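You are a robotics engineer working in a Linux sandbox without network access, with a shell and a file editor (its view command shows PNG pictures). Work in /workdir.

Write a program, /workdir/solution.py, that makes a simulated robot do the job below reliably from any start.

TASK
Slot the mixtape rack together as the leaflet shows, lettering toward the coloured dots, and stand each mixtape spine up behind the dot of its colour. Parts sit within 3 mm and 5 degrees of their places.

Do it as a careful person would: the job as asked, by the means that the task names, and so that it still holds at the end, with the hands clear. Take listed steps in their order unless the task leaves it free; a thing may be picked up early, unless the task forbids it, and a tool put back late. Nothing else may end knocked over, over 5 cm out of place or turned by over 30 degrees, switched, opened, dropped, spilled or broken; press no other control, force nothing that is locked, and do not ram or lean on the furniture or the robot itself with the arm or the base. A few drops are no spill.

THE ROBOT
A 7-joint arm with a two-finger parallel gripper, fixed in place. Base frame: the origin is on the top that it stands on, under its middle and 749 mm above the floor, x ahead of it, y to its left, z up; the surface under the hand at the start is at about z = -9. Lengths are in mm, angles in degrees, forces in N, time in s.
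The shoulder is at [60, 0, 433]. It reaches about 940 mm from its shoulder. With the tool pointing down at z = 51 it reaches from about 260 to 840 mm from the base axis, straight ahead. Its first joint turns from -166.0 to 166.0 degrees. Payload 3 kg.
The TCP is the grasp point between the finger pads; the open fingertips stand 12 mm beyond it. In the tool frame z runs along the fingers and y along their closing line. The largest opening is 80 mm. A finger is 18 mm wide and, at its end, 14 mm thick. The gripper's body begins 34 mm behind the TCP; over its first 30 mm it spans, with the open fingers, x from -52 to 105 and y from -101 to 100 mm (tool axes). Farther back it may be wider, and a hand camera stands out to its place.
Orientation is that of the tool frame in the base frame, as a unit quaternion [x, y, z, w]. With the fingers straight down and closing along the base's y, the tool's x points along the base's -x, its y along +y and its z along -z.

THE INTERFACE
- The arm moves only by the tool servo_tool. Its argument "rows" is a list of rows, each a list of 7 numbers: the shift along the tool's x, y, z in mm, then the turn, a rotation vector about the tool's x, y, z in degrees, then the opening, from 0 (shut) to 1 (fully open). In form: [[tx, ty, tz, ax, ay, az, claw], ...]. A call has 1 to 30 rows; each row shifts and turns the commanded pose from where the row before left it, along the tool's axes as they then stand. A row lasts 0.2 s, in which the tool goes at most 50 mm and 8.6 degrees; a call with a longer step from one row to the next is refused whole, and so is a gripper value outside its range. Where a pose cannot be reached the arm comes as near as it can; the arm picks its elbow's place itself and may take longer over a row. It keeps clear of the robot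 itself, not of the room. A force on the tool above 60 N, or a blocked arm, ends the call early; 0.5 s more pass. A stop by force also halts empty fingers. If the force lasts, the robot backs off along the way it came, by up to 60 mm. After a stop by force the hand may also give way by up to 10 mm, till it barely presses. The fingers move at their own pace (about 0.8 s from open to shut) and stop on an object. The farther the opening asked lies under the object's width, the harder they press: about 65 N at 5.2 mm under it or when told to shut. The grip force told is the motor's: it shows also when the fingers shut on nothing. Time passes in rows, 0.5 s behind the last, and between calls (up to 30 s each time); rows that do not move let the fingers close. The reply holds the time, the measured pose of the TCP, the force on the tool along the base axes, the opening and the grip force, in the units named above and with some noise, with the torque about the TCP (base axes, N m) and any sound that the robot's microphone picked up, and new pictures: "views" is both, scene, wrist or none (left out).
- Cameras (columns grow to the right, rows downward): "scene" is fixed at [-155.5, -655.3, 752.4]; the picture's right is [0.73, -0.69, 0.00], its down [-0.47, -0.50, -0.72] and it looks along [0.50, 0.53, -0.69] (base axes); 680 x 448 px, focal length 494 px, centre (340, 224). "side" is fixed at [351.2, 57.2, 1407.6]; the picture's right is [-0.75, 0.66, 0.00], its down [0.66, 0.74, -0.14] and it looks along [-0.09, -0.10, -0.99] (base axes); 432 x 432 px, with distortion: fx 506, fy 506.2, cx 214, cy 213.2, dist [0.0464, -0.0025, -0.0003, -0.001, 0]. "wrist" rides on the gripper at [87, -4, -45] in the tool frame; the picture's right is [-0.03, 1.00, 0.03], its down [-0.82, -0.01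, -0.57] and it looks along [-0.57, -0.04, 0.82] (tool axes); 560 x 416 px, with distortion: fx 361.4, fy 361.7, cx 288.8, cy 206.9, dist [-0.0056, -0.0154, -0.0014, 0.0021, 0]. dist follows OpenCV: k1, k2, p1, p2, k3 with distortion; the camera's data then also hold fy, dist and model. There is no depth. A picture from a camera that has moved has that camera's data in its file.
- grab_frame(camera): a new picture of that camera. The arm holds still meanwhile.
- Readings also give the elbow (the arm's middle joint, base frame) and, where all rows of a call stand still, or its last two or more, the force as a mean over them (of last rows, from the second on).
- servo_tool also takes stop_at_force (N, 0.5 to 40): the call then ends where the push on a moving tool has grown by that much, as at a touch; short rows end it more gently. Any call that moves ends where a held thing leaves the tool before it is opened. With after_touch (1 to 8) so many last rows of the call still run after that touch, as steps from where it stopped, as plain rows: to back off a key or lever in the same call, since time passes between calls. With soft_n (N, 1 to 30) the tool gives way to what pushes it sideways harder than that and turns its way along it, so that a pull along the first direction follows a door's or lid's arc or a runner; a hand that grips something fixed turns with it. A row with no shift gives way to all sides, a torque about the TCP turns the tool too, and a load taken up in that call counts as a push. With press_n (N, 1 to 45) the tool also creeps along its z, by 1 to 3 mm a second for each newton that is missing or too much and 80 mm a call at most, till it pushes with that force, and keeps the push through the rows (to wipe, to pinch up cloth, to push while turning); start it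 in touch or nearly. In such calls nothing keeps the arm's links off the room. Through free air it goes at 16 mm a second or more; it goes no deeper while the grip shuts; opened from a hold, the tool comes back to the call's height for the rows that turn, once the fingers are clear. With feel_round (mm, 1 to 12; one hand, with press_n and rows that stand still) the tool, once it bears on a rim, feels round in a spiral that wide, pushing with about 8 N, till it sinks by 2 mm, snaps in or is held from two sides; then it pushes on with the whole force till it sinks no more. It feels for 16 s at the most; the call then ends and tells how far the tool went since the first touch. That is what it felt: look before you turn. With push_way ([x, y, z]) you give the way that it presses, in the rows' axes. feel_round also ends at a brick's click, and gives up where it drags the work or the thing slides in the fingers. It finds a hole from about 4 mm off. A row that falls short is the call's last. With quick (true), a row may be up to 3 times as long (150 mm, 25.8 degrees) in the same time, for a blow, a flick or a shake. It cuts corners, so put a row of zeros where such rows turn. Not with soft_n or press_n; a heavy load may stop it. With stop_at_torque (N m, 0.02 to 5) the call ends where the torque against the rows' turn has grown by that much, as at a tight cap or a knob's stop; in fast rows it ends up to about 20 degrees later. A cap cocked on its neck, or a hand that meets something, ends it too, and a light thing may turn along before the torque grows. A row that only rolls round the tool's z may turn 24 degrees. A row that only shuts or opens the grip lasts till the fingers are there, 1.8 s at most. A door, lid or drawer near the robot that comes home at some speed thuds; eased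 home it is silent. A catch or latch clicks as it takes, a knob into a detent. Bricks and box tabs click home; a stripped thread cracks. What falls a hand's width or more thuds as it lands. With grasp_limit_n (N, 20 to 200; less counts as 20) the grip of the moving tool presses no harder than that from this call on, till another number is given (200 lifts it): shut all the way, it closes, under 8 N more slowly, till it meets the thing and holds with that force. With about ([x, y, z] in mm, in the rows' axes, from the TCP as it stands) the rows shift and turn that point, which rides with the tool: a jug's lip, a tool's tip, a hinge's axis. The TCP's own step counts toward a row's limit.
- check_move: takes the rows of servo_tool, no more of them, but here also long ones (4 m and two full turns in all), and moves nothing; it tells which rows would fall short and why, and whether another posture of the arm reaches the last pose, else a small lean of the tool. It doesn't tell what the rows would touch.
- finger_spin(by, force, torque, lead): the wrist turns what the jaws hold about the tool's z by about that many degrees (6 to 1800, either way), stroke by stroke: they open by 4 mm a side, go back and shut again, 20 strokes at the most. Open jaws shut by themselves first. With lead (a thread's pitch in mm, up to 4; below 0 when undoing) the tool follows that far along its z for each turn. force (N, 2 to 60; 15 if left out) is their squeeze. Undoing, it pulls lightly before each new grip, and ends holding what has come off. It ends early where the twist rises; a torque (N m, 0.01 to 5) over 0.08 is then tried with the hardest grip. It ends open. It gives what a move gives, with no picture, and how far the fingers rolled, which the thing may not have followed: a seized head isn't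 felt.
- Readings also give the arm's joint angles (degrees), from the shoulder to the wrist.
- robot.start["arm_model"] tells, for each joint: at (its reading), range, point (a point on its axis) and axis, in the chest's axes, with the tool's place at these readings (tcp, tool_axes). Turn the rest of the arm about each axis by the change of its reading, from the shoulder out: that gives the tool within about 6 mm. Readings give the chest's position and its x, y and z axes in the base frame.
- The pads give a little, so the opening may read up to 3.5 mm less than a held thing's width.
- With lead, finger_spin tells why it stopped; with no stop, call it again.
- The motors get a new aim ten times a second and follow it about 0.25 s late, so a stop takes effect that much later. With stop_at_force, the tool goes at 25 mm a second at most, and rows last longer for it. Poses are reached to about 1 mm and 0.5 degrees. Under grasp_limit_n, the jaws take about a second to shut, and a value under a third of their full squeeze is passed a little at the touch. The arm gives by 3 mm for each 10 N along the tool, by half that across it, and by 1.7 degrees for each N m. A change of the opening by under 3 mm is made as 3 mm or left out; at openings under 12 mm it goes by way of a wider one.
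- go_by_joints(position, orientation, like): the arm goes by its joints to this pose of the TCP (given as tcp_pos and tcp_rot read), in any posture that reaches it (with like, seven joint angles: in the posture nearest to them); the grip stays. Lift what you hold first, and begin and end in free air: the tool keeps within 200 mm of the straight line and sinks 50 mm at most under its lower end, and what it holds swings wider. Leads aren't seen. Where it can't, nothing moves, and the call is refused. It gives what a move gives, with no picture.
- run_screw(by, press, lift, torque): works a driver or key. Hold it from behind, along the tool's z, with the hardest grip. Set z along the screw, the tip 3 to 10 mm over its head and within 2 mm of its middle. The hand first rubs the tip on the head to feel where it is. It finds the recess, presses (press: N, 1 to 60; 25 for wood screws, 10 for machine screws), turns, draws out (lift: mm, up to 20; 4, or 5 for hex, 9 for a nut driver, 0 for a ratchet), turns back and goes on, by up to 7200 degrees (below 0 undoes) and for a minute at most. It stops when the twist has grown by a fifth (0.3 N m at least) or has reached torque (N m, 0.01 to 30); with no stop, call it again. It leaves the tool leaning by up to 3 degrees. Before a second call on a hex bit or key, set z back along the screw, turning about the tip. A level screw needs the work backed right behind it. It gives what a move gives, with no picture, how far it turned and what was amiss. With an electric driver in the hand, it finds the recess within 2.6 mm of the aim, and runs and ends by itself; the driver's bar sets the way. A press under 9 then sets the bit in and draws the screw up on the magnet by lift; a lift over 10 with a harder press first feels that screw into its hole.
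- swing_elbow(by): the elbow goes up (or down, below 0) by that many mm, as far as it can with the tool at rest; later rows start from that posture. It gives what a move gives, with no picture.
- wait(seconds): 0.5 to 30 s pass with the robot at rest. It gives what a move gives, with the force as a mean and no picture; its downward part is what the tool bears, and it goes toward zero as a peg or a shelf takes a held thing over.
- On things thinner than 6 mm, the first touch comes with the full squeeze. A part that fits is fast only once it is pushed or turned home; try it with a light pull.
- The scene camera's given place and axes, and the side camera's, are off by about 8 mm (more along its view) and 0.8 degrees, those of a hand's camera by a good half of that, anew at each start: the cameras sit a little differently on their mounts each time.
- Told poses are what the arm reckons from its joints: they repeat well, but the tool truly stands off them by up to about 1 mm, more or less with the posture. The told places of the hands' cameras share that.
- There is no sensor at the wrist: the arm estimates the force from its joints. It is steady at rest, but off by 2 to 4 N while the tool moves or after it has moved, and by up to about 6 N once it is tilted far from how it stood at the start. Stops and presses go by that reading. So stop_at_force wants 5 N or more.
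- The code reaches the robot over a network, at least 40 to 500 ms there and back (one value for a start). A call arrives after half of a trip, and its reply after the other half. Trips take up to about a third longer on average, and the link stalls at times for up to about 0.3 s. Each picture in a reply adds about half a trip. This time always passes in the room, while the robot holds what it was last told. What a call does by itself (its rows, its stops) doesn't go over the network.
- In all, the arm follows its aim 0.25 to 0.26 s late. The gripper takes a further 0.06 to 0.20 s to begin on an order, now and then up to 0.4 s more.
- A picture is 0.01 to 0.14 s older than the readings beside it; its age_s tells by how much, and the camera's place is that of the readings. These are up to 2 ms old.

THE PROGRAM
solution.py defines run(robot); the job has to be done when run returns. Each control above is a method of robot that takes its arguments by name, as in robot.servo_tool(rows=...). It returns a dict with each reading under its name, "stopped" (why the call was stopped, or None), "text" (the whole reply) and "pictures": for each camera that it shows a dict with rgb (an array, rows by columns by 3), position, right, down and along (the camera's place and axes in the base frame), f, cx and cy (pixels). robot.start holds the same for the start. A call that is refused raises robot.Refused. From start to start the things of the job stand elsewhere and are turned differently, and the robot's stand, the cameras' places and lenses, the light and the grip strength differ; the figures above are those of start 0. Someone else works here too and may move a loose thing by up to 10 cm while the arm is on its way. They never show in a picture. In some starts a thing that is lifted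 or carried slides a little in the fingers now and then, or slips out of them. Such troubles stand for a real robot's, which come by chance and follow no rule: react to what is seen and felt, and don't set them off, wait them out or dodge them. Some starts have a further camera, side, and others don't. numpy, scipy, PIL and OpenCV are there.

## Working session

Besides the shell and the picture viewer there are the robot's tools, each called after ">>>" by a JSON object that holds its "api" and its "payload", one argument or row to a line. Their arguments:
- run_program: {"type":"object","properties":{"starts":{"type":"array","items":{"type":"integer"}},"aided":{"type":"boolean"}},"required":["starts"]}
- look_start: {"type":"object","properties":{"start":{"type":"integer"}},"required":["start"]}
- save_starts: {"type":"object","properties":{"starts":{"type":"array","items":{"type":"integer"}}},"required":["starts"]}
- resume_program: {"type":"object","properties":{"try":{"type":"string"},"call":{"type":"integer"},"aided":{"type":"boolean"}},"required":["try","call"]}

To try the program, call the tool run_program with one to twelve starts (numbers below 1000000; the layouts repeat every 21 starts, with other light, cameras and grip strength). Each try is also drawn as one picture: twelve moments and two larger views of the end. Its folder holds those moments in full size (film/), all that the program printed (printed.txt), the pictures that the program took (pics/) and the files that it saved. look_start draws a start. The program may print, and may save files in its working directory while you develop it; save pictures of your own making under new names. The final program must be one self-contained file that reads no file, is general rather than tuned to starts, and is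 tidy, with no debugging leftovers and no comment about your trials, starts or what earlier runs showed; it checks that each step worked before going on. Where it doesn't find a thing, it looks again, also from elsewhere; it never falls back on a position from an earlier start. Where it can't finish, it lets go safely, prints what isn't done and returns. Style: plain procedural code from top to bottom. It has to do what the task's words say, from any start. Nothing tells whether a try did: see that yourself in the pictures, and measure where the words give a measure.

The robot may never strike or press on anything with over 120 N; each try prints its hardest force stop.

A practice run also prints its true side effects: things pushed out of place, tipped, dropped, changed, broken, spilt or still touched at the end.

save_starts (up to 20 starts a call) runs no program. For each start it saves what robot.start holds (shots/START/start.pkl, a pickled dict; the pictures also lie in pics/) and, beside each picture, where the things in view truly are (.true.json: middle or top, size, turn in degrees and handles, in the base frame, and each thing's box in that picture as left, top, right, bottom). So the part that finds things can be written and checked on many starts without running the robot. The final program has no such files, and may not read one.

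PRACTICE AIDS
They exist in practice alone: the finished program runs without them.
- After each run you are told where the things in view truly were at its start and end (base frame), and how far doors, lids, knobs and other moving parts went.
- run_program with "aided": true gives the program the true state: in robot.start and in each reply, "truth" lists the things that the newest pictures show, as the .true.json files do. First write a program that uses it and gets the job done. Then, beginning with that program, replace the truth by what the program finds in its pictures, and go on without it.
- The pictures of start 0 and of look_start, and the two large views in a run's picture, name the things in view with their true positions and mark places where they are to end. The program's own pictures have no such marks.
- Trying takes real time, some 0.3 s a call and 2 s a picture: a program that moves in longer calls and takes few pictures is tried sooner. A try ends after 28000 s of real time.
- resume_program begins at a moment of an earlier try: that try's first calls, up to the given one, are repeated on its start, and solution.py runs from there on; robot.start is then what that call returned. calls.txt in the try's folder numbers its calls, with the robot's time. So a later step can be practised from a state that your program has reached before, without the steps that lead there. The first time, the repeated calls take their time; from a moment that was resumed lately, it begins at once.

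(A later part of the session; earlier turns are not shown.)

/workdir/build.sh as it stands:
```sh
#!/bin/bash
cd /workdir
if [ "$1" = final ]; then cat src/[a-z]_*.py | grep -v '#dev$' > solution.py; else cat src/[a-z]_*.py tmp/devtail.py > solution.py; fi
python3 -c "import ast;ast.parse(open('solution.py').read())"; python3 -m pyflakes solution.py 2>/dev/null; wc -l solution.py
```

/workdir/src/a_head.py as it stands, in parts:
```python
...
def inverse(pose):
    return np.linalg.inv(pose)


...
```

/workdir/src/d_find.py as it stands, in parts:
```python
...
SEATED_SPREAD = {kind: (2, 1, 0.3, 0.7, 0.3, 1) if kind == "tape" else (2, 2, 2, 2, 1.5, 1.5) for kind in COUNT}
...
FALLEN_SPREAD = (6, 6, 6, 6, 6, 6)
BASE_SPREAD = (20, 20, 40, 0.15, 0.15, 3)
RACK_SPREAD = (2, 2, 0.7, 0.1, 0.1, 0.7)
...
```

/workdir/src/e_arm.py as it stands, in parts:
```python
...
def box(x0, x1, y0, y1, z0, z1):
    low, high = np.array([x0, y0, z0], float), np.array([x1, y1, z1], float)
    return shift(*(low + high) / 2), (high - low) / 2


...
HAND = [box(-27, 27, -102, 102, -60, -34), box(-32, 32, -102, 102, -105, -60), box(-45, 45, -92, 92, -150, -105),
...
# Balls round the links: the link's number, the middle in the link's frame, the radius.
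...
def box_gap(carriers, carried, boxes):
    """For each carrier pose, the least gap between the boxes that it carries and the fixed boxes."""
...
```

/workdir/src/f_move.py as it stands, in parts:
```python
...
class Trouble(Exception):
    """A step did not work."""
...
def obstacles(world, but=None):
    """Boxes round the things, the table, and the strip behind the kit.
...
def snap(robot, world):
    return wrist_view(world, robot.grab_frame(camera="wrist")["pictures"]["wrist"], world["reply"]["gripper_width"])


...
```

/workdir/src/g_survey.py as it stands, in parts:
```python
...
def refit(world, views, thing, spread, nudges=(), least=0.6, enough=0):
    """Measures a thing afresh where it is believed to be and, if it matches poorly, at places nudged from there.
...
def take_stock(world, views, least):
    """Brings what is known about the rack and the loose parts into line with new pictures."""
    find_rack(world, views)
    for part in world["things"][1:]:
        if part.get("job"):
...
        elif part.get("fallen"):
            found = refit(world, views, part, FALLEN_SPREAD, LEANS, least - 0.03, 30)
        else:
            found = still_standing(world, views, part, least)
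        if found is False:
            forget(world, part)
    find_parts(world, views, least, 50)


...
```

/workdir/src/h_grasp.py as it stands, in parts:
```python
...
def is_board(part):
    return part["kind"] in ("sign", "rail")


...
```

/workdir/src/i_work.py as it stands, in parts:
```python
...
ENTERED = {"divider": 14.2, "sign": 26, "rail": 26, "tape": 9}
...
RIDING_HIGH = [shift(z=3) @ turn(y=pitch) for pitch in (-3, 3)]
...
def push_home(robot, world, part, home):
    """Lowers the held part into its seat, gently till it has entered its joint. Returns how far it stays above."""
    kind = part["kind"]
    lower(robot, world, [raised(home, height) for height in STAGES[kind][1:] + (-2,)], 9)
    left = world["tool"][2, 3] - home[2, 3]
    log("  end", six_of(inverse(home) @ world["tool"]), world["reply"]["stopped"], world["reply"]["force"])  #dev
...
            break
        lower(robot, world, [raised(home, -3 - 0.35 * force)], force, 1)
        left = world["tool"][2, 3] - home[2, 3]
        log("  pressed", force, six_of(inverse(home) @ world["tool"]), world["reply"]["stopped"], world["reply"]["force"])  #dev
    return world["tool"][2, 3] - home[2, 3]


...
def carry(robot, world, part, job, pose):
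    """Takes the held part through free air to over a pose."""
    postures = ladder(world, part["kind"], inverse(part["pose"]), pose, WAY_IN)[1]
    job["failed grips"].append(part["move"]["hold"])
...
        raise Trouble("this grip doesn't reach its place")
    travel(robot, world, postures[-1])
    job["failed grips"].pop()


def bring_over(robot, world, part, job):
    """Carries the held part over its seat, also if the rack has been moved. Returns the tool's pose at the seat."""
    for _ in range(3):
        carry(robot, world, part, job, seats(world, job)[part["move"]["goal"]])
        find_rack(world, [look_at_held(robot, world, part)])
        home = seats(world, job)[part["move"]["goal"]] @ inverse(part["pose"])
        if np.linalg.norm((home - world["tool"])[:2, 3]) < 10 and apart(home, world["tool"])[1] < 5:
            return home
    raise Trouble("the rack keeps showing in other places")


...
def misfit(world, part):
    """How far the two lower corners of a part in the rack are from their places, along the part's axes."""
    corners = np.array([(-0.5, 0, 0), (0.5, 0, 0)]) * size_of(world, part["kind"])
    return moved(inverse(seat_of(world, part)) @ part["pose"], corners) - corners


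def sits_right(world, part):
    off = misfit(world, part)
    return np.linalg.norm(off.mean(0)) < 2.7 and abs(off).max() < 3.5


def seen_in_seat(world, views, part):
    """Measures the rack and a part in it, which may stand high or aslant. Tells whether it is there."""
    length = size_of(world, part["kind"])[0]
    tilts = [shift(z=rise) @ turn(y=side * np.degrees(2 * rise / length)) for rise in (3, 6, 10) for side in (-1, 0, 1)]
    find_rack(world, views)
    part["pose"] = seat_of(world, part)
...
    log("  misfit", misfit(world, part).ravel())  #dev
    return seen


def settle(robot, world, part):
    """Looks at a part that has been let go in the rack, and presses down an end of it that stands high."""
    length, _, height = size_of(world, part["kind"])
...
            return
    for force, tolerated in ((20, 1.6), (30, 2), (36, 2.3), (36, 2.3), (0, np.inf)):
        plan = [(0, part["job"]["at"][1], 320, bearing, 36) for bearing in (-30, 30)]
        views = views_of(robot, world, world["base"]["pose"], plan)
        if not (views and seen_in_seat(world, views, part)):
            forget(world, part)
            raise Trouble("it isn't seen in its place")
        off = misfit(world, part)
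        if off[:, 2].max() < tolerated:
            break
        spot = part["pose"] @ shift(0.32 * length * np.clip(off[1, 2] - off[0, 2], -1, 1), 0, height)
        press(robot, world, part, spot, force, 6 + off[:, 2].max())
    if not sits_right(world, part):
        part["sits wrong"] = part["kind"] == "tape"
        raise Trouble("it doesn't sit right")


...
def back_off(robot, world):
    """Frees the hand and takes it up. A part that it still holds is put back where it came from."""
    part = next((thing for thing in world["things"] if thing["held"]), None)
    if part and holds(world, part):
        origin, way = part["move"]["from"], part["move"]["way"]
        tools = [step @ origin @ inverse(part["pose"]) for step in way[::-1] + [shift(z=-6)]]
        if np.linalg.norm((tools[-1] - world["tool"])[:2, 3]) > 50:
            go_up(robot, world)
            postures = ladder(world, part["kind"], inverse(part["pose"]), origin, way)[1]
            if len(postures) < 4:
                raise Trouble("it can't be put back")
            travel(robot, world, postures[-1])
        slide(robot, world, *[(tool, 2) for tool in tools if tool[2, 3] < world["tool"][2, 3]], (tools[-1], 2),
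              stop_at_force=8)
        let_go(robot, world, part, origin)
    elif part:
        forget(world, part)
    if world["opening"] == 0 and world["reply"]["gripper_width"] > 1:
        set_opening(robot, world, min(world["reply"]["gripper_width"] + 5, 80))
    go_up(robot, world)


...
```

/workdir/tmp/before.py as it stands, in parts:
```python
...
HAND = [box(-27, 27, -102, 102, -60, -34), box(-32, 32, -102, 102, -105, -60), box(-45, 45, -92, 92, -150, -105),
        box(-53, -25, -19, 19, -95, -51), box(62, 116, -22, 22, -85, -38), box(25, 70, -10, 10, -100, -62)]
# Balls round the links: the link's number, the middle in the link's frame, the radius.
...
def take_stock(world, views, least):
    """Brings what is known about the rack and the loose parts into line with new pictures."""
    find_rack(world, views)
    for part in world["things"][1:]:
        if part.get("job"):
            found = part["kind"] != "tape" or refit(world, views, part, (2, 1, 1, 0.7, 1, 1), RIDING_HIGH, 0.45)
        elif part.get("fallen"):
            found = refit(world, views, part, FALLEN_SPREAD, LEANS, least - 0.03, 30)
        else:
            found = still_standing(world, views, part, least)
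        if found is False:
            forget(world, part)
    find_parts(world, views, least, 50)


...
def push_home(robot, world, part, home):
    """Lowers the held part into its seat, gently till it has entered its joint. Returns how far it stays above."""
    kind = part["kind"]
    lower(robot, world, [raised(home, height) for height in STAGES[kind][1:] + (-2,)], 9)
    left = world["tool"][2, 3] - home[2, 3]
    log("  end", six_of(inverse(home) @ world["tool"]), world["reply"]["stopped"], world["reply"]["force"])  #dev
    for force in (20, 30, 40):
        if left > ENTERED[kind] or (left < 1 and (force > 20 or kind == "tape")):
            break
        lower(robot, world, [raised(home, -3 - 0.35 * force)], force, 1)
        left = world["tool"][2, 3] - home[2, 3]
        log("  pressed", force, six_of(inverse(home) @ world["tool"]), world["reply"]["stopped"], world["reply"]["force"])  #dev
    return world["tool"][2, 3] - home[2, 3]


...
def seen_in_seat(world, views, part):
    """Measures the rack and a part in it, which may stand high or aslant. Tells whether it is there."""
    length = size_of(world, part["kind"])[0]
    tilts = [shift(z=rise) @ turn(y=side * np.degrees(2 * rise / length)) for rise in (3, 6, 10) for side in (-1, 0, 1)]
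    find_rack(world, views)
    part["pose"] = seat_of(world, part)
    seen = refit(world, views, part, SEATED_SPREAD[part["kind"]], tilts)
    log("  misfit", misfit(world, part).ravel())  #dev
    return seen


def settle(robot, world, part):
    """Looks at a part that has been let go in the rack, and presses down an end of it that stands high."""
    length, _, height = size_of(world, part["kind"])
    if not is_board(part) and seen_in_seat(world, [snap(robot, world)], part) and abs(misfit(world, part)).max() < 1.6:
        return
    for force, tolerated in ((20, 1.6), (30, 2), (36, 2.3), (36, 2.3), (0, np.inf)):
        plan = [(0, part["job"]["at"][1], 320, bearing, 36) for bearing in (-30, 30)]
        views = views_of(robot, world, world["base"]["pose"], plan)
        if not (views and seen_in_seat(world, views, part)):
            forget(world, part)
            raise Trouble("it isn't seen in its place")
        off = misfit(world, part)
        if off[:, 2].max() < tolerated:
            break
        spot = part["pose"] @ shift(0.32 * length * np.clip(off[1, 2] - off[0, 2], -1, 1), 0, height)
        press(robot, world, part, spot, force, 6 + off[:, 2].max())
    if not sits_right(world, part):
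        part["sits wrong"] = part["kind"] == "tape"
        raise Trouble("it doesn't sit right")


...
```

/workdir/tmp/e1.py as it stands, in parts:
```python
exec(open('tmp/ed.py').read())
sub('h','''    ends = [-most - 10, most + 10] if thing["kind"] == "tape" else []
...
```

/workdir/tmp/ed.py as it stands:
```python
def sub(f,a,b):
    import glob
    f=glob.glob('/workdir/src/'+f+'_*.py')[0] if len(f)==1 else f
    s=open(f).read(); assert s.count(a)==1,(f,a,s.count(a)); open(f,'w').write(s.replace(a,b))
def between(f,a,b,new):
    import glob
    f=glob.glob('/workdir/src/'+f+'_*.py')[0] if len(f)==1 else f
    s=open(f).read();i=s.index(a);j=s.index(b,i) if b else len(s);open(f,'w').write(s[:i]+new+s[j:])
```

```bash
cd /workdir && diff -rq src tmp/src_bak_039; python3 - <<'E'
exec(open('tmp/ed.py').read())
sub('e','box(-53, -25, -19, 19, -95, -51)','box(-53, -25, -19, 19, -95, -47)')
sub('d','FALLEN_SPREAD = (6, 6, 6, 6, 6, 6)\n','IN_BAY_SPREAD = (3, 1.2, 3, 1, 2, 1)\nFALLEN_SPREAD = (6, 6, 6, 6, 6, 6)\n')
sub('g','refit(world, views, part, (2, 1, 1, 0.7, 1, 1), RIDING_HIGH, 0.45)','refit(world, views, part, IN_BAY_SPREAD, RIDING_HIGH, 0.45)')
sub('i','''    seen = refit(world, views, part, SEATED_SPREAD[part["kind"]], tilts)
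''','''    spread = IN_BAY_SPREAD if part["kind"] == "tape" and len(views) > 1 else SEATED_SPREAD[part["kind"]]
    seen = refit(world, views, part, spread, tilts)
''')
sub('i','''    if not is_board(part) and seen_in_seat(world, [snap(robot, world)], part) and abs(misfit(world, part)).max() < 1.6:
        return
''','''    if not is_board(part) and abs(misfit(world, part)).max() < 1.8 and sits_right(world, part):
        if seen_in_seat(world, [snap(robot, world)], part) and abs(misfit(world, part)).max() < 1.6:
            return
''')
sub('i','''    for force in (20, 30, 40):
        if left > ENTERED[kind] or (left < 1 and (force > 20 or kind == "tape")):
            break
''','''    for force, near_enough in zip((20, 30, 40), (1.2, 2.5, 3) if kind == "tape" else (-np.inf, 1, 1)):
        if not near_enough <= left <= ENTERED[kind]:
            break
''')
sub('i','''    if len(postures) < 4:
        raise Trouble("this grip doesn't reach its place")
''','''    if len(postures) < 4 or box_gap([pose @ inverse(part["pose"])], HAND, obstacles(world))[0] < -3:
        raise Trouble("this grip doesn't reach its place")
''')
E
diff -r tmp/src_bak_039 src; sed -n 1,10p src/d_find.py; ./build.sh
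```

```text
diff -r tmp/src_bak_039/d_find.py src/d_find.py
5a6
> IN_BAY_SPREAD = (3, 1.2, 3, 1, 2, 1)
diff -r tmp/src_bak_039/e_arm.py src/e_arm.py
12c12
<         box(-53, -25, -19, 19, -95, -51), box(62, 116, -22, 22, -85, -38), box(25, 70, -10, 10, -100, -62)]
---
>         box(-53, -25, -19, 19, -95, -47), box(62, 116, -22, 22, -85, -38), box(25, 70, -10, 10, -100, -62)]
diff -r tmp/src_bak_039/g_survey.py src/g_survey.py
243c243
<             found = part["kind"] != "tape" or refit(world, views, part, (2, 1, 1, 0.7, 1, 1), RIDING_HIGH, 0.45)
---
>             found = part["kind"] != "tape" or refit(world, views, part, IN_BAY_SPREAD, RIDING_HIGH, 0.45)
diff -r tmp/src_bak_039/i_work.py src/i_work.py
198,199c198,199
<     for force in (20, 30, 40):
<         if left > ENTERED[kind] or (left < 1 and (force > 20 or kind == "tape")):
---
>     for force, near_enough in zip((20, 30, 40), (1.2, 2.5, 3) if kind == "tape" else (-np.inf, 1, 1)):
>         if not near_enough <= left <= ENTERED[kind]:
219c219
<     if len(postures) < 4:
---
>     if len(postures) < 4 or box_gap([pose @ inverse(part["pose"])], HAND, obstacles(world))[0] < -3:
346c346,347
<     seen = refit(world, views, part, SEATED_SPREAD[part["kind"]], tilts)
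---
>     spread = IN_BAY_SPREAD if part["kind"] == "tape" and len(views) > 1 else SEATED_SPREAD[part["kind"]]
>     seen = refit(world, views, part, spread, tilts)
354,355c355,357
<     if not is_board(part) and seen_in_seat(world, [snap(robot, world)], part) and abs(misfit(world, part)).max() < 1.6:
<         return
---
>     if not is_board(part) and abs(misfit(world, part)).max() < 1.8 and sits_right(world, part):
>         if seen_in_seat(world, [snap(robot, world)], part) and abs(misfit(world, part)).max() < 1.6:
>             return
# ---------------------------------------------------------------- finding things

COUNT = {"divider": len(SLOTS), "sign": 1, "rail": 1, "tape": len(BAYS)}
STANDING_SPREAD = {kind: (6, 6, 0.7, 0.15 if kind == "tape" else 2, 0.3, 3) for kind in COUNT}
SEATED_SPREAD = {kind: (2, 1, 0.3, 0.7, 0.3, 1) if kind == "tape" else (2, 2, 2, 2, 1.5, 1.5) for kind in COUNT}
IN_BAY_SPREAD = (3, 1.2, 3, 1, 2, 1)
FALLEN_SPREAD = (6, 6, 6, 6, 6, 6)
BASE_SPREAD = (20, 20, 40, 0.15, 0.15, 3)
RACK_SPREAD = (2, 2, 0.7, 0.1, 0.1, 0.7)
LEAFLET_END = -165
2133 solution.py
```

```bash
cd /workdir && python3 - <<'E'
exec(open('tmp/ed.py').read())
sub('i',''' or box_gap([pose @ inverse(part["pose"])], HAND, obstacles(world))[0] < -3:''',':')
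sub('i','''        if np.linalg.norm((home - world["tool"])[:2, 3]) < 10 and''','''        if box_gap([home], HAND, obstacles(world))[0] < -3:
            raise Trouble("it has slid so far in the fingers that the hand has no room at its place")
        if np.linalg.norm((home - world["tool"])[:2, 3]) < 10 and''')
sub('i','''    if not is_board(part) and abs(misfit(world, part)).max() < 1.8 and sits_right(world, part):
        if seen_in_seat(world, [snap(robot, world)], part) and abs(misfit(world, part)).max() < 1.6:
            return
''','''    if not is_board(part) and sits_snugly(world, part):
        if seen_in_seat(world, [snap(robot, world)], part) and sits_snugly(world, part):
            return
''')
sub('i','''    return np.linalg.norm(off.mean(0)) < 2.7 and abs(off).max() < 3.5
''','''    return np.linalg.norm(off.mean(0)) < 2.65 and abs(off).max() < 3.5


def sits_snugly(world, part):
    return abs(misfit(world, part)).max() < 1.5
''')
E
./build.sh
```

```text
2139 solution.py
```

>>> {"api": "run_program", "payload": {
  "starts": [138,140,120,122,147,134,143,1020],
  "aided": true
}}

```text
start 138: the program ran to its end; ended at 994 s after 435 calls; force stops 0; side effects: wj swift foot tipped; wj swift knob tipped; picture: runs/049_start138/film.png
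truly, at the start (base frame, mm): rack divider middle [284.0, 188.0, 32.0], turned -175.0 degrees; rack divider middle [287.0, 144.0, 32.0], turned -175.0 degrees; rack divider middle [291.0, 99.0, 32.0], turned -176.0 degrees; rack divider middle [295.0, 54.0, 32.0], turned -175.0 degrees; front rail middle [189.0, -174.0, 20.0], turned 95.0 degrees; rack sign middle [435.0, -154.0, 50.0], turned 94.0 degrees; red mixtape middle [411.0, -519.0, 36.0], turned -175.0 degrees; orange mixtape middle [267.0, -478.0, 36.0], turned -175.0 degrees; yellow mixtape middle [406.0, -449.0, 36.0], turned -175.0 degrees; green mixtape middle [264.0, -442.0, 36.0], turned -174.0 degrees; teal mixtape middle [400.0, -378.0, 36.0], turned 4.0 degrees; blue mixtape middle [270.0, -513.0, 36.0], turned -175.0 degrees; purple mixtape middle [408.0, -484.0, 36.0], turned -175.0 degrees; pink mixtape middle [403.0, -413.0, 36.0], turned -175.0 degrees; white mixtape middle [262.0, -407.0, 36.0], turned -175.0 degrees; tape rack base middle [312.0, -164.0, 19.0], turned -85.0 degrees
truly, at the end (base frame, mm): rack divider middle [300.0, -6.0, 37.0], turned -175.0 degrees; rack divider middle [309.0, -110.0, 37.0], turned -175.0 degrees; rack divider middle [317.0, -214.0, 37.0], turned -175.0 degrees; rack divider middle [326.0, -319.0, 37.0], turned -175.0 degrees; front rail middle [256.0, -167.0, 48.0], turned 95.0 degrees; rack sign middle [370.0, -158.0, 78.0], turned -85.0 degrees; red mixtape middle [302.0, -25.0, 57.0], turned 5.0 degrees; orange mixtape middle [305.0, -58.0, 56.0], turned -174.0 degrees; yellow mixtape middle [307.0, -90.0, 56.0], turned 5.0 degrees; green mixtape middle [310.0, -130.0, 56.0], turned 6.0 degrees; teal mixtape middle [312.0, -162.0, 56.0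], turned 4.0 degrees; blue mixtape middle [316.0, -195.0, 56.0], turned -175.0 degrees; purple mixtape middle [319.0, -234.0, 56.0], turned -175.0 degrees; pink mixtape middle [322.0, -266.0, 56.0], turned 5.0 degrees; white mixtape middle [325.0, -299.0, 56.0], turned -175.0 degrees; tape rack base middle [313.0, -162.0, 19.0], turned -85.0 degrees
The rack is built and all mixtapes are in their places.

start 140: the program ran to its end; ended at 1357 s after 565 calls; force stops 0; side effects: none; picture: runs/049_start140/film.png
truly, at the start (base frame, mm): rack divider middle [317.0, 351.0, 34.0], turned -177.0 degrees; rack divider middle [320.0, 304.0, 34.0], turned -177.0 degrees; rack divider middle [322.0, 257.0, 34.0], turned -177.0 degrees; rack divider middle [325.0, 209.0, 34.0], turned -177.0 degrees; front rail middle [210.0, -34.0, 22.0], turned 102.0 degrees; rack sign middle [467.0, -13.0, 53.0], turned 93.0 degrees; red mixtape middle [431.0, -397.0, 38.0], turned -177.0 degrees; orange mixtape middle [281.0, -349.0, 38.0], turned -177.0 degrees; yellow mixtape middle [427.0, -322.0, 38.0], turned -178.0 degrees; green mixtape middle [279.0, -312.0, 38.0], turned -177.0 degrees; teal mixtape middle [423.0, -248.0, 38.0], turned -177.0 degrees; blue mixtape middle [283.0, -386.0, 38.0], turned -177.0 degrees; purple mixtape middle [429.0, -360.0, 38.0], turned -177.0 degrees; pink mixtape middle [425.0, -285.0, 38.0], turned -177.0 degrees; white mixtape middle [277.0, -274.0, 38.0], turned 3.0 degrees; mixtape rack leaflet middle [625.0, 122.0, 131.0], turned -87.0 degrees
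truly, at the end (base frame, mm): rack divider middle [328.0, 144.0, 39.0], turned -177.0 degrees; rack divider middle [334.0, 34.0, 39.0], turned -177.0 degrees; rack divider middle [340.0, -76.0, 39.0], turned -177.0 degrees; rack divider middle [346.0, -185.0, 39.0], turned -177.0 degrees; front rail middle [277.0, -25.0, 52.0], turned 93.0 degrees; rack sign middle [396.0, -18.0, 83.0], turned -87.0 degrees; red mixtape middle [327.0, 124.0, 59.0], turned 4.0 degrees; orange mixtape middle [329.0, 89.0, 59.0], turned 3.0 degrees; yellow mixtape middle [332.0, 55.0, 59.0], turned 3.0 degrees; green mixtape middle [334.0, 14.0, 59.0], turned 4.0 degrees; teal mixtape middle [335.0, -20.0, 59.0], turned -177.0 degrees; blue mixtape middle [338.0, -55.0, 59.0], turned 3.0 degrees; purple mixtape middle [340.0, -96.0, 59.0], turned 3.0 degrees; pink mixtape middle [343.0, -130.0, 59.0], turned -177.0 degrees; white mixtape middle [345.0, -165.0, 59.0], turned 3.0 degrees; tape rack base middle [337.0, -20.0, 20.0], turned -87.0 degrees
the mixtape for dot 8: the arm was stopped on its way (the held thing left the tool; the commanded pose is now the measured one)
the mixtape for dot 8: the arm was stopped on its way (the held thing left the tool; the commanded pose is now the measured one)
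The rack is built and all mixtapes are in their places.

start 120: the program ran to its end; ended at 1139 s after 453 calls; force stops 0; side effects: none; picture: runs/049_start120/film.png
truly, at the start (base frame, mm): rack divider middle [363.0, 217.0, 31.0], turned 166.0 degrees; rack divider middle [351.0, 171.0, 31.0], turned 166.0 degrees; rack divider middle [339.0, 125.0, 31.0], turned 166.0 degrees; rack divider middle [328.0, 79.0, 31.0], turned 166.0 degrees; front rail middle [145.0, -113.0, 19.0], turned 76.0 degrees; rack sign middle [398.0, -177.0, 51.0], turned 76.0 degrees; red mixtape middle [249.0, -535.0, 36.0], turned 166.0 degrees; orange mixtape middle [119.0, -444.0, 36.0], turned 166.0 degrees; yellow mixtape middle [268.0, -463.0, 36.0], turned 166.0 degrees; green mixtape middle [128.0, -408.0, 36.0], turned 166.0 degrees; teal mixtape middle [286.0, -390.0, 36.0], turned 166.0 degrees; blue mixtape middle [110.0, -481.0, 36.0], turned 166.0 degrees; purple mixtape middle [258.0, -499.0, 36.0], turned 166.0 degrees; pink mixtape middle [277.0, -426.0, 36.0], turned 166.0 degrees; white mixtape middle [137.0, -372.0, 36.0], turned 166.0 degrees; tape rack base middle [271.0, -145.0, 17.0], turned -104.0 degrees
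truly, at the end (base frame, mm): rack divider middle [312.0, 16.0, 36.0], turned 166.0 degrees; rack divider middle [285.0, -91.0, 36.0], turned 166.0 degrees; rack divider middle [258.0, -199.0, 36.0], turned 166.0 degrees; rack divider middle [231.0, -306.0, 36.0], turned 166.0 degrees; front rail middle [212.0, -131.0, 49.0], turned 76.0 degrees; rack sign middle [330.0, -160.0, 80.0], turned -104.0 degrees; red mixtape middle [307.0, -4.0, 57.0], turned 167.0 degrees; orange mixtape middle [298.0, -38.0, 57.0], turned -15.0 degrees; yellow mixtape middle [290.0, -71.0, 57.0], turned 166.0 degrees; green mixtape middle [280.0, -112.0, 57.0], turned 167.0 degrees; teal mixtape middle [272.0, -145.0, 57.0], turned 167.0 degrees; blue mixtape middle [262.0, -179.0, 57.0], turned 166.0 degrees; purple mixtape middle [252.0, -219.0, 57.0], turned -15.0 degrees; pink mixtape middle [244.0, -253.0, 57.0], turned -14.0 degrees; white mixtape middle [235.0, -286.0, 57.0], turned 165.0 degrees; tape rack base middle [271.0, -145.0, 17.0], turned -104.0 degrees
The rack is built and all mixtapes are in their places.

start 122: the program ran to its end; ended at 1135 s after 435 calls; force stops 0; side effects: none; picture: runs/049_start122/film.png
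truly, at the start (base frame, mm): rack divider middle [341.0, 243.0, 33.0], turned 174.0 degrees; rack divider middle [336.0, 198.0, 33.0], turned 174.0 degrees; rack divider middle [331.0, 152.0, 33.0], turned 174.0 degrees; rack divider middle [326.0, 107.0, 33.0], turned 174.0 degrees; front rail middle [178.0, -101.0, 21.0], turned 84.0 degrees; rack sign middle [427.0, -128.0, 52.0], turned 84.0 degrees; red mixtape middle [334.0, -489.0, 38.0], turned 174.0 degrees; orange mixtape middle [198.0, -420.0, 38.0], turned 174.0 degrees; yellow mixtape middle [342.0, -418.0, 38.0], turned 174.0 degrees; green mixtape middle [195.0, -383.0, 38.0], turned 174.0 degrees; teal mixtape middle [349.0, -346.0, 38.0], turned 174.0 degrees; blue mixtape middle [194.0, -456.0, 38.0], turned 174.0 degrees; purple mixtape middle [338.0, -454.0, 38.0], turned 174.0 degrees; pink mixtape middle [346.0, -382.0, 38.0], turned 174.0 degrees; white mixtape middle [206.0, -348.0, 38.0], turned 174.0 degrees; mixtape rack leaflet middle [583.0, -80.0, 130.0], turned -96.0 degrees
truly, at the end (base frame, mm): rack divider middle [320.0, 44.0, 38.0], turned 174.0 degrees; rack divider middle [308.0, -62.0, 38.0], turned 174.0 degrees; rack divider middle [297.0, -168.0, 38.0], turned 174.0 degrees; rack divider middle [286.0, -274.0, 38.0], turned 174.0 degrees; front rail middle [245.0, -109.0, 50.0], turned 84.0 degrees; rack sign middle [361.0, -121.0, 80.0], turned -96.0 degrees; red mixtape middle [317.0, 24.0, 58.0], turned -5.0 degrees; orange mixtape middle [313.0, -9.0, 58.0], turned -6.0 degrees; yellow mixtape middle [311.0, -42.0, 58.0], turned 174.0 degrees; green mixtape middle [305.0, -82.0, 58.0], turned -5.0 degrees; teal mixtape middle [302.0, -115.0, 58.0], turned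 175.0 degrees; blue mixtape middle [299.0, -148.0, 58.0], turned -6.0 degrees; purple mixtape middle [295.0, -188.0, 58.0], turned -7.0 degrees; pink mixtape middle [292.0, -221.0, 58.0], turned -6.0 degrees; white mixtape middle [288.0, -254.0, 58.0], turned 174.0 degrees; tape rack base middle [303.0, -115.0, 20.0], turned -96.0 degrees
The rack is built and all mixtapes are in their places.

start 147: the program ran to its end; ended at 834 s after 329 calls; force stops 0; side effects: none; picture: runs/049_start147/film.png
truly, at the start (base frame, mm): rack divider middle [371.0, 243.0, 29.0], turned 169.0 degrees; rack divider middle [363.0, 199.0, 29.0], turned 169.0 degrees; rack divider middle [355.0, 155.0, 29.0], turned 169.0 degrees; rack divider middle [346.0, 111.0, 29.0], turned 169.0 degrees; front rail middle [179.0, -73.0, 17.0], turned 83.0 degrees; rack sign middle [428.0, -128.0, 47.0], turned 79.0 degrees; red mixtape middle [309.0, -476.0, 33.0], turned 169.0 degrees; orange mixtape middle [180.0, -398.0, 33.0], turned 169.0 degrees; yellow mixtape middle [322.0, -406.0, 33.0], turned 169.0 degrees; green mixtape middle [187.0, -362.0, 33.0], turned 169.0 degrees; teal mixtape middle [335.0, -336.0, 33.0], turned 169.0 degrees; blue mixtape middle [174.0, -433.0, 33.0], turned 169.0 degrees; purple mixtape middle [315.0, -441.0, 33.0], turned 169.0 degrees; pink mixtape middle [328.0, -371.0, 33.0], turned 169.0 degrees; white mixtape middle [193.0, -327.0, 33.0], turned 168.0 degrees; tape rack base middle [306.0, -105.0, 16.0], turned -101.0 degrees
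truly, at the end (base frame, mm): rack divider middle [335.0, 49.0, 34.0], turned 169.0 degrees; rack divider middle [316.0, -54.0, 34.0], turned 169.0 degrees; rack divider middle [296.0, -157.0, 33.0], turned 169.0 degrees; rack divider middle [277.0, -260.0, 34.0], turned 169.0 degrees; front rail middle [213.0, -84.0, 3.0], turned 79.0 degrees; rack sign middle [362.0, -116.0, 75.0], turned -101.0 degrees; red mixtape middle [308.0, -476.0, 33.0], turned 169.0 degrees; orange mixtape middle [180.0, -398.0, 33.0], turned 169.0 degrees; yellow mixtape middle [321.0, -406.0, 33.0], turned 169.0 degrees; green mixtape middle [186.0, -363.0, 33.0], turned 169.0 degrees; teal mixtape middle [335.0, -336.0, 33.0], turned 169.0 degrees; blue mixtape middle [173.0, -433.0, 33.0], turned 169.0 degrees; purple mixtape middle [315.0, -441.0, 33.0], turned 169.0 degrees; pink mixtape middle [328.0, -371.0, 33.0], turned 169.0 degrees; white mixtape middle [193.0, -327.0, 33.0], turned 168.0 degrees; tape rack base middle [306.0, -105.0, 16.0], turned -101.0 degrees
the front rail: the arm was stopped on its way (the held thing left the tool; the commanded pose is now the measured one)
the front rail: no grip brings it to its place
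the front rail: no grip brings it to its place
the front rail: no grip brings it to its place
the front rail: no grip brings it to its place
Not done: the front rail, the mixtape for dot 1, the mixtape for dot 2, the mixtape for dot 3, the mixtape for dot 4, the mixtape for dot 5, the mixtape for dot 6, the mixtape for dot 7, the mixtape for dot 8, the mixtape for dot 9

start 134: the program ran to its end; ended at 928 s after 448 calls; force stops 1, the hardest at 60 N; side effects: none; picture: runs/049_start134/film.png
truly, at the start (base frame, mm): rack divider middle [330.0, 103.0, 36.0], turned 167.0 degrees; rack divider middle [320.0, 58.0, 36.0], turned 167.0 degrees; rack divider middle [310.0, 13.0, 36.0], turned 167.0 degrees; rack divider middle [300.0, -33.0, 36.0], turned 167.0 degrees; front rail middle [126.0, -225.0, 23.0], turned 77.0 degrees; rack sign middle [375.0, -281.0, 54.0], turned 77.0 degrees; red mixtape middle [239.0, -634.0, 40.0], turned 167.0 degrees; orange mixtape middle [109.0, -549.0, 40.0], turned 167.0 degrees; yellow mixtape middle [255.0, -563.0, 40.0], turned 167.0 degrees; green mixtape middle [118.0, -513.0, 40.0], turned 167.0 degrees; teal mixtape middle [271.0, -491.0, 40.0], turned 167.0 degrees; blue mixtape middle [101.0, -585.0, 40.0], turned 167.0 degrees; purple mixtape middle [247.0, -599.0, 40.0], turned 167.0 degrees; pink mixtape middle [263.0, -527.0, 40.0], turned 167.0 degrees; white mixtape middle [126.0, -477.0, 40.0], turned 167.0 degrees; tape rack base middle [250.0, -253.0, 22.0], turned -103.0 degrees
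truly, at the end (base frame, mm): rack divider middle [286.0, -95.0, 40.0], turned 167.0 degrees; rack divider middle [262.0, -200.0, 40.0], turned 167.0 degrees; rack divider middle [238.0, -306.0, 40.0], turned 167.0 degrees; rack divider middle [215.0, -411.0, 40.0], turned 167.0 degrees; front rail middle [193.0, -240.0, 52.0], turned 77.0 degrees; rack sign middle [308.0, -267.0, 83.0], turned -103.0 degrees; red mixtape middle [282.0, -115.0, 60.0], turned 168.0 degrees; orange mixtape middle [273.0, -148.0, 61.0], turned -12.0 degrees; yellow mixtape middle [266.0, -180.0, 60.0], turned -13.0 degrees; green mixtape middle [257.0, -220.0, 60.0], turned -14.0 degrees; teal mixtape middle [250.0, -253.0, 60.0], turned -13.0 degrees; blue mixtape middle [242.0, -286.0, 60.0], turned 167.0 degrees; purple mixtape middle [234.0, -326.0, 61.0], turned 166.0 degrees; pink mixtape middle [227.0, -359.0, 60.0], turned -13.0 degrees; white mixtape middle [219.0, -392.0, 60.0], turned 167.0 degrees; tape rack base middle [250.0, -253.0, 22.0], turned -103.0 degrees
The rack is built and all mixtapes are in their places.

start 143: the program ran to its end; ended at 1131 s after 502 calls; force stops 0; side effects: none; picture: runs/049_start143/film.png
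truly, at the start (base frame, mm): rack divider middle [341.0, 243.0, 33.0], turned 174.0 degrees; rack divider middle [336.0, 198.0, 33.0], turned 174.0 degrees; rack divider middle [331.0, 152.0, 33.0], turned 174.0 degrees; rack divider middle [326.0, 107.0, 33.0], turned 174.0 degrees; front rail middle [178.0, -101.0, 21.0], turned 84.0 degrees; rack sign middle [427.0, -128.0, 52.0], turned 84.0 degrees; red mixtape middle [334.0, -489.0, 38.0], turned 174.0 degrees; orange mixtape middle [198.0, -420.0, 38.0], turned 174.0 degrees; yellow mixtape middle [342.0, -418.0, 38.0], turned 174.0 degrees; green mixtape middle [195.0, -384.0, 38.0], turned 174.0 degrees; teal mixtape middle [349.0, -346.0, 38.0], turned 174.0 degrees; blue mixtape middle [194.0, -456.0, 38.0], turned 174.0 degrees; purple mixtape middle [338.0, -454.0, 38.0], turned 174.0 degrees; pink mixtape middle [346.0, -382.0, 38.0], turned 174.0 degrees; white mixtape middle [206.0, -348.0, 38.0], turned 174.0 degrees; duster middle [182.0, -664.0, 10.0], its own corners [[127.0, -638.0, 7.0], [124.0, -720.0, -5.0], [270.0, -608.0, -5.0], [225.0, -531.0, -3.0]], 32% lying open
truly, at the end (base frame, mm): rack divider middle [320.0, 44.0, 38.0], turned 174.0 degrees; rack divider middle [308.0, -62.0, 38.0], turned 174.0 degrees; rack divider middle [297.0, -168.0, 38.0], turned 174.0 degrees; rack divider middle [285.0, -274.0, 38.0], turned 174.0 degrees; front rail middle [245.0, -109.0, 50.0], turned 84.0 degrees; rack sign middle [360.0, -120.0, 80.0], turned -96.0 degrees; red mixtape middle [317.0, 24.0, 58.0], turned -5.0 degrees; orange mixtape middle [313.0, -9.0, 58.0], turned -6.0 degrees; yellow mixtape middle [310.0, -42.0, 58.0], turned 174.0 degrees; green mixtape middle [306.0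, -82.0, 58.0], turned -5.0 degrees; teal mixtape middle [302.0, -115.0, 58.0], turned 175.0 degrees; blue mixtape middle [299.0, -148.0, 58.0], turned -7.0 degrees; purple mixtape middle [294.0, -188.0, 58.0], turned -7.0 degrees; pink mixtape middle [290.0, -221.0, 58.0], turned -5.0 degrees; white mixtape middle [288.0, -254.0, 58.0], turned 174.0 degrees; tape rack base middle [303.0, -115.0, 20.0], turned -96.0 degrees
divider 1: the fingers don't hold it
the front rail: the fingers don't hold it
The rack is built and all mixtapes are in their places.

start 1020: the program ran to its end; ended at 1076 s after 455 calls; force stops 0; side effects: wj swift foot tipped; wj swift collar tipped; wj swift knob tipped; picture: runs/049_start1020/film.png
truly, at the start (base frame, mm): rack divider middle [284.0, 188.0, 32.0], turned -175.0 degrees; rack divider middle [287.0, 144.0, 32.0], turned -175.0 degrees; rack divider middle [291.0, 99.0, 32.0], turned -176.0 degrees; rack divider middle [295.0, 54.0, 32.0], turned -175.0 degrees; front rail middle [189.0, -174.0, 20.0], turned 95.0 degrees; rack sign middle [435.0, -154.0, 50.0], turned 94.0 degrees; red mixtape middle [411.0, -519.0, 36.0], turned -175.0 degrees; orange mixtape middle [267.0, -478.0, 36.0], turned -175.0 degrees; yellow mixtape middle [406.0, -449.0, 36.0], turned -175.0 degrees; green mixtape middle [264.0, -442.0, 36.0], turned -174.0 degrees; teal mixtape middle [400.0, -378.0, 36.0], turned 4.0 degrees; blue mixtape middle [270.0, -513.0, 36.0], turned -175.0 degrees; purple mixtape middle [408.0, -484.0, 36.0], turned -175.0 degrees; pink mixtape middle [403.0, -413.0, 36.0], turned -175.0 degrees; white mixtape middle [262.0, -407.0, 36.0], turned -175.0 degrees; mixtape rack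 leaflet middle [591.0, -55.0, 124.0], turned -85.0 degrees
truly, at the end (base frame, mm): rack divider middle [300.0, -7.0, 37.0], turned -176.0 degrees; rack divider middle [308.0, -112.0, 37.0], turned -176.0 degrees; rack divider middle [316.0, -216.0, 37.0], turned -176.0 degrees; rack divider middle [324.0, -320.0, 37.0], turned -176.0 degrees; front rail middle [255.0, -168.0, 49.0], turned 94.0 degrees; rack sign middle [369.0, -159.0, 78.0], turned -86.0 degrees; red mixtape middle [301.0, -27.0, 56.0], turned 5.0 degrees; orange mixtape middle [305.0, -59.0, 56.0], turned -175.0 degrees; yellow mixtape middle [306.0, -92.0, 56.0], turned 4.0 degrees; green mixtape middle [309.0, -131.0, 56.0], turned 5.0 degrees; teal mixtape middle [313.0, -164.0, 56.0], turned 5.0 degrees; blue mixtape middle [315.0, -196.0, 56.0], turned -175.0 degrees; purple mixtape middle [318.0, -235.0, 56.0], turned -176.0 degrees; pink mixtape middle [320.0, -267.0, 56.0], turned 5.0 degrees; white mixtape middle [323.0, -301.0, 56.0], turned -175.0 degrees; tape rack base middle [312.0, -164.0, 19.0], turned -86.0 degrees
The rack is built and all mixtapes are in their places.
```

```bash
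cd /workdir; python3 tmp/fe.py 049 | head -9; grep -n "take\|TROUBLE\|stand up\|dragged\|!!\|UNKNOWN" runs/049_start147/log.txt | tail -20; grep -n -B12 -A6 '!!' runs/049_start134/log.txt | cut -c1-190; cat tmp/why.py; ls runs/049_start147/film
```

```text
049_start1020 orange 1.1 [ 1.   0.4 -0.1] pink 1.1 [ 0.   1.1 -0.1] yaw 1.0 est 1.8 
049_start120 rail 1.4 [-0.5 -0.8  1. ] blue 1.2 [-0.7 -0.6  0.8] yaw 1.0 est 1.6 
049_start122 green 1.5 [-1.3 -0.2  0.5] orange 1.2 [-1.1 -0.1  0.5] yaw 1.0 est 1.3 
049_start134 orange 1.6 [-0.7 -0.6  1.3] purple 1.3 [ 0.3 -0.4  1.3] yaw 1.0 est 1.9 
049_start138 teal 1.0 [-1.   0.2 -0.1] red 1.0 [0.3 0.3 0.9] yaw 1.0 est 1.5 
049_start140 red 2.0 [-1.9  0.6 -0.1] teal 1.9 [-1.8  0.5 -0.1] yaw 1.0 est 2.5 
049_start143 sign 1.3 [-0.5  1.2 -0. ] orange 1.3 [-1.2 -0.1  0.5] yaw 1.0 est 1.9 
049_start147 purple 372.5 [-68.7 365.7 -17.5] blue 356.8 [ 72.5 348.9 -17.5] yaw 1.0 est 1.2 <<<<
7 rms
73:take divider [-7.0 0.0 50.2 -180.0 0.0 0.0] -0.0 1 8 2.2
92:take divider [-7.0 0.0 50.2 -0.0 -170.0 -0.0] 0.0 0 8 3.9
111:take divider [14.0 0.0 50.2 -0.0 -170.0 -0.0] 0.0 0 8 3.9
135:take divider [0.0 0.0 50.2 179.3 -0.0 15.7] 0.0 1 8 3.1
163:take sign [15.0 0.0 85.7 -180.0 0.0 0.0] 0.0 0 8 2.5
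186:take rail [-105.0 0.0 31.6 173.9 -0.0 46.6] 0.0 1 8 16.8
193:  !! 482.5 {'heard': 'thud'} [183.9, -186.6, 174.6]
195:TROUBLE the front rail the arm was stopped on its way (the held thing left the tool; the commanded pose is now the measured one) [183.9 -186.6 174.6 -119.1 -102.1 -30.0]
249:TROUBLE the front rail no grip
334:TROUBLE the front rail no grip
418:TROUBLE the front rail no grip
610:TROUBLE the front rail no grip
42-cand tape 0.44 0.96 135 [262.2 -527.5 6.1 0.1 0.0 -12.7]
43-cand tape 0.44 0.87 99 [246.0 -599.3 6.2 0.1 0.1 167.3]
44-cand tape 0.42 0.92 94 [237.7 -635.1 6.1 -0.2 0.2 -12.9]
45-cand sign 0.42 0.89 555 [374.2 -281.8 6.2 -0.0 -0.1 -102.7]
46-cand tape 0.4 0.95 85 [253.9 -563.2 6.5 0.0 -0.2 167.3]
47-cand tape 0.4 0.85 90 [100.6 -585.2 6.7 -0.3 0.2 -12.8]
48-cand tape 0.39 0.89 95 [116.8 -513.5 6.7 -0.1 -0.1 167.3]
49-cand tape 0.39 0.98 82 [108.9 -549.4 6.9 0.1 -0.1 167.2]
50-cand rail 0.38 0.9 613 [125.0 -225.5 6.5 0.5 0.5 77.3]
51-cand divider 0.36 0.9 319 [309.8 12.7 6.0 -0.0 -0.9 167.3]
52-cand divider 0.36 0.9 241 [319.8 57.6 6.2 0.1 -0.1 167.3]
53-cand divider 0.35 0.92 246 [330.0 102.3 6.2 -0.3 0.2 -12.7]
54:  !! 63.5 {'stopped in row 4': 'the force on the tool passed its limit at 60 N (the readings are from after the stop); the commanded pose is now the measured on [253.6, -237.7, 50.7]
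55-  felt [inf -0.2 0.2]
56-level 6.725 touch 0.152
57-cand tape 0.53 0.94 174 [125.0 -477.7 6.9 -0.0 0.1 -12.8]
58-cand tape 0.51 0.92 220 [270.4 -491.7 6.1 0.1 0.1 -12.8]
59-cand divider 0.46 0.9 528 [299.5 -32.9 6.2 -0.0 -0.3 167.3]
60-cand tape 0.44 0.96 135 [262.2 -527.5 6.3 0.1 0.0 -12.7]
import sys;B=sys.argv[1:];sys.argv=['x','tape']
exec(open('tmp/plan2.py').read())
def last_world(a):
    d,*k=a.split(':');S=snaps(sorted(glob.glob('runs/*'+d+'/snaps.pkl'))[-1][:-10]);w=S[int(k[0])-1 if k else -1][0]
    w.update(opening=44);w.setdefault('bad spots',[]);return w
if __name__=='__main__':
  for a in B:
    w=last_world(a);F=[t for t in w['things'] if t.get('fallen') and not t.get('job')]
    for part in F:
        kind=part['kind'];job=[j for j in mkjobs() if j['kind']==kind and not any(t.get('job') and t['job']['at']==j['at'] for t in parts_of(w,kind))][0]
        if os.environ.get('FAR'):
            for t,y in zip([t for t in parts_of(w,'divider') if t.get('job')],SLOTS[::-1]): t['job']=dict(job,at=(0,y));t['pose']=seats(w,t['job'])[0]
            job=dict(job,at=(0,SLOTS[0]))
        print(a,kind,six_of(inverse(w['kit'])@bounds(w,part)[0])[:3].round(),round(tilt(part['pose'])),recover(w,part,job),flush=True)
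00_0s.png
01_20s.png
02_76s.png
03_104s.png
04_134s.png
05_196s.png
06_249s.png
07_365s.png
08_455s.png
09_587s.png
10_810s.png
11_834s.png
```

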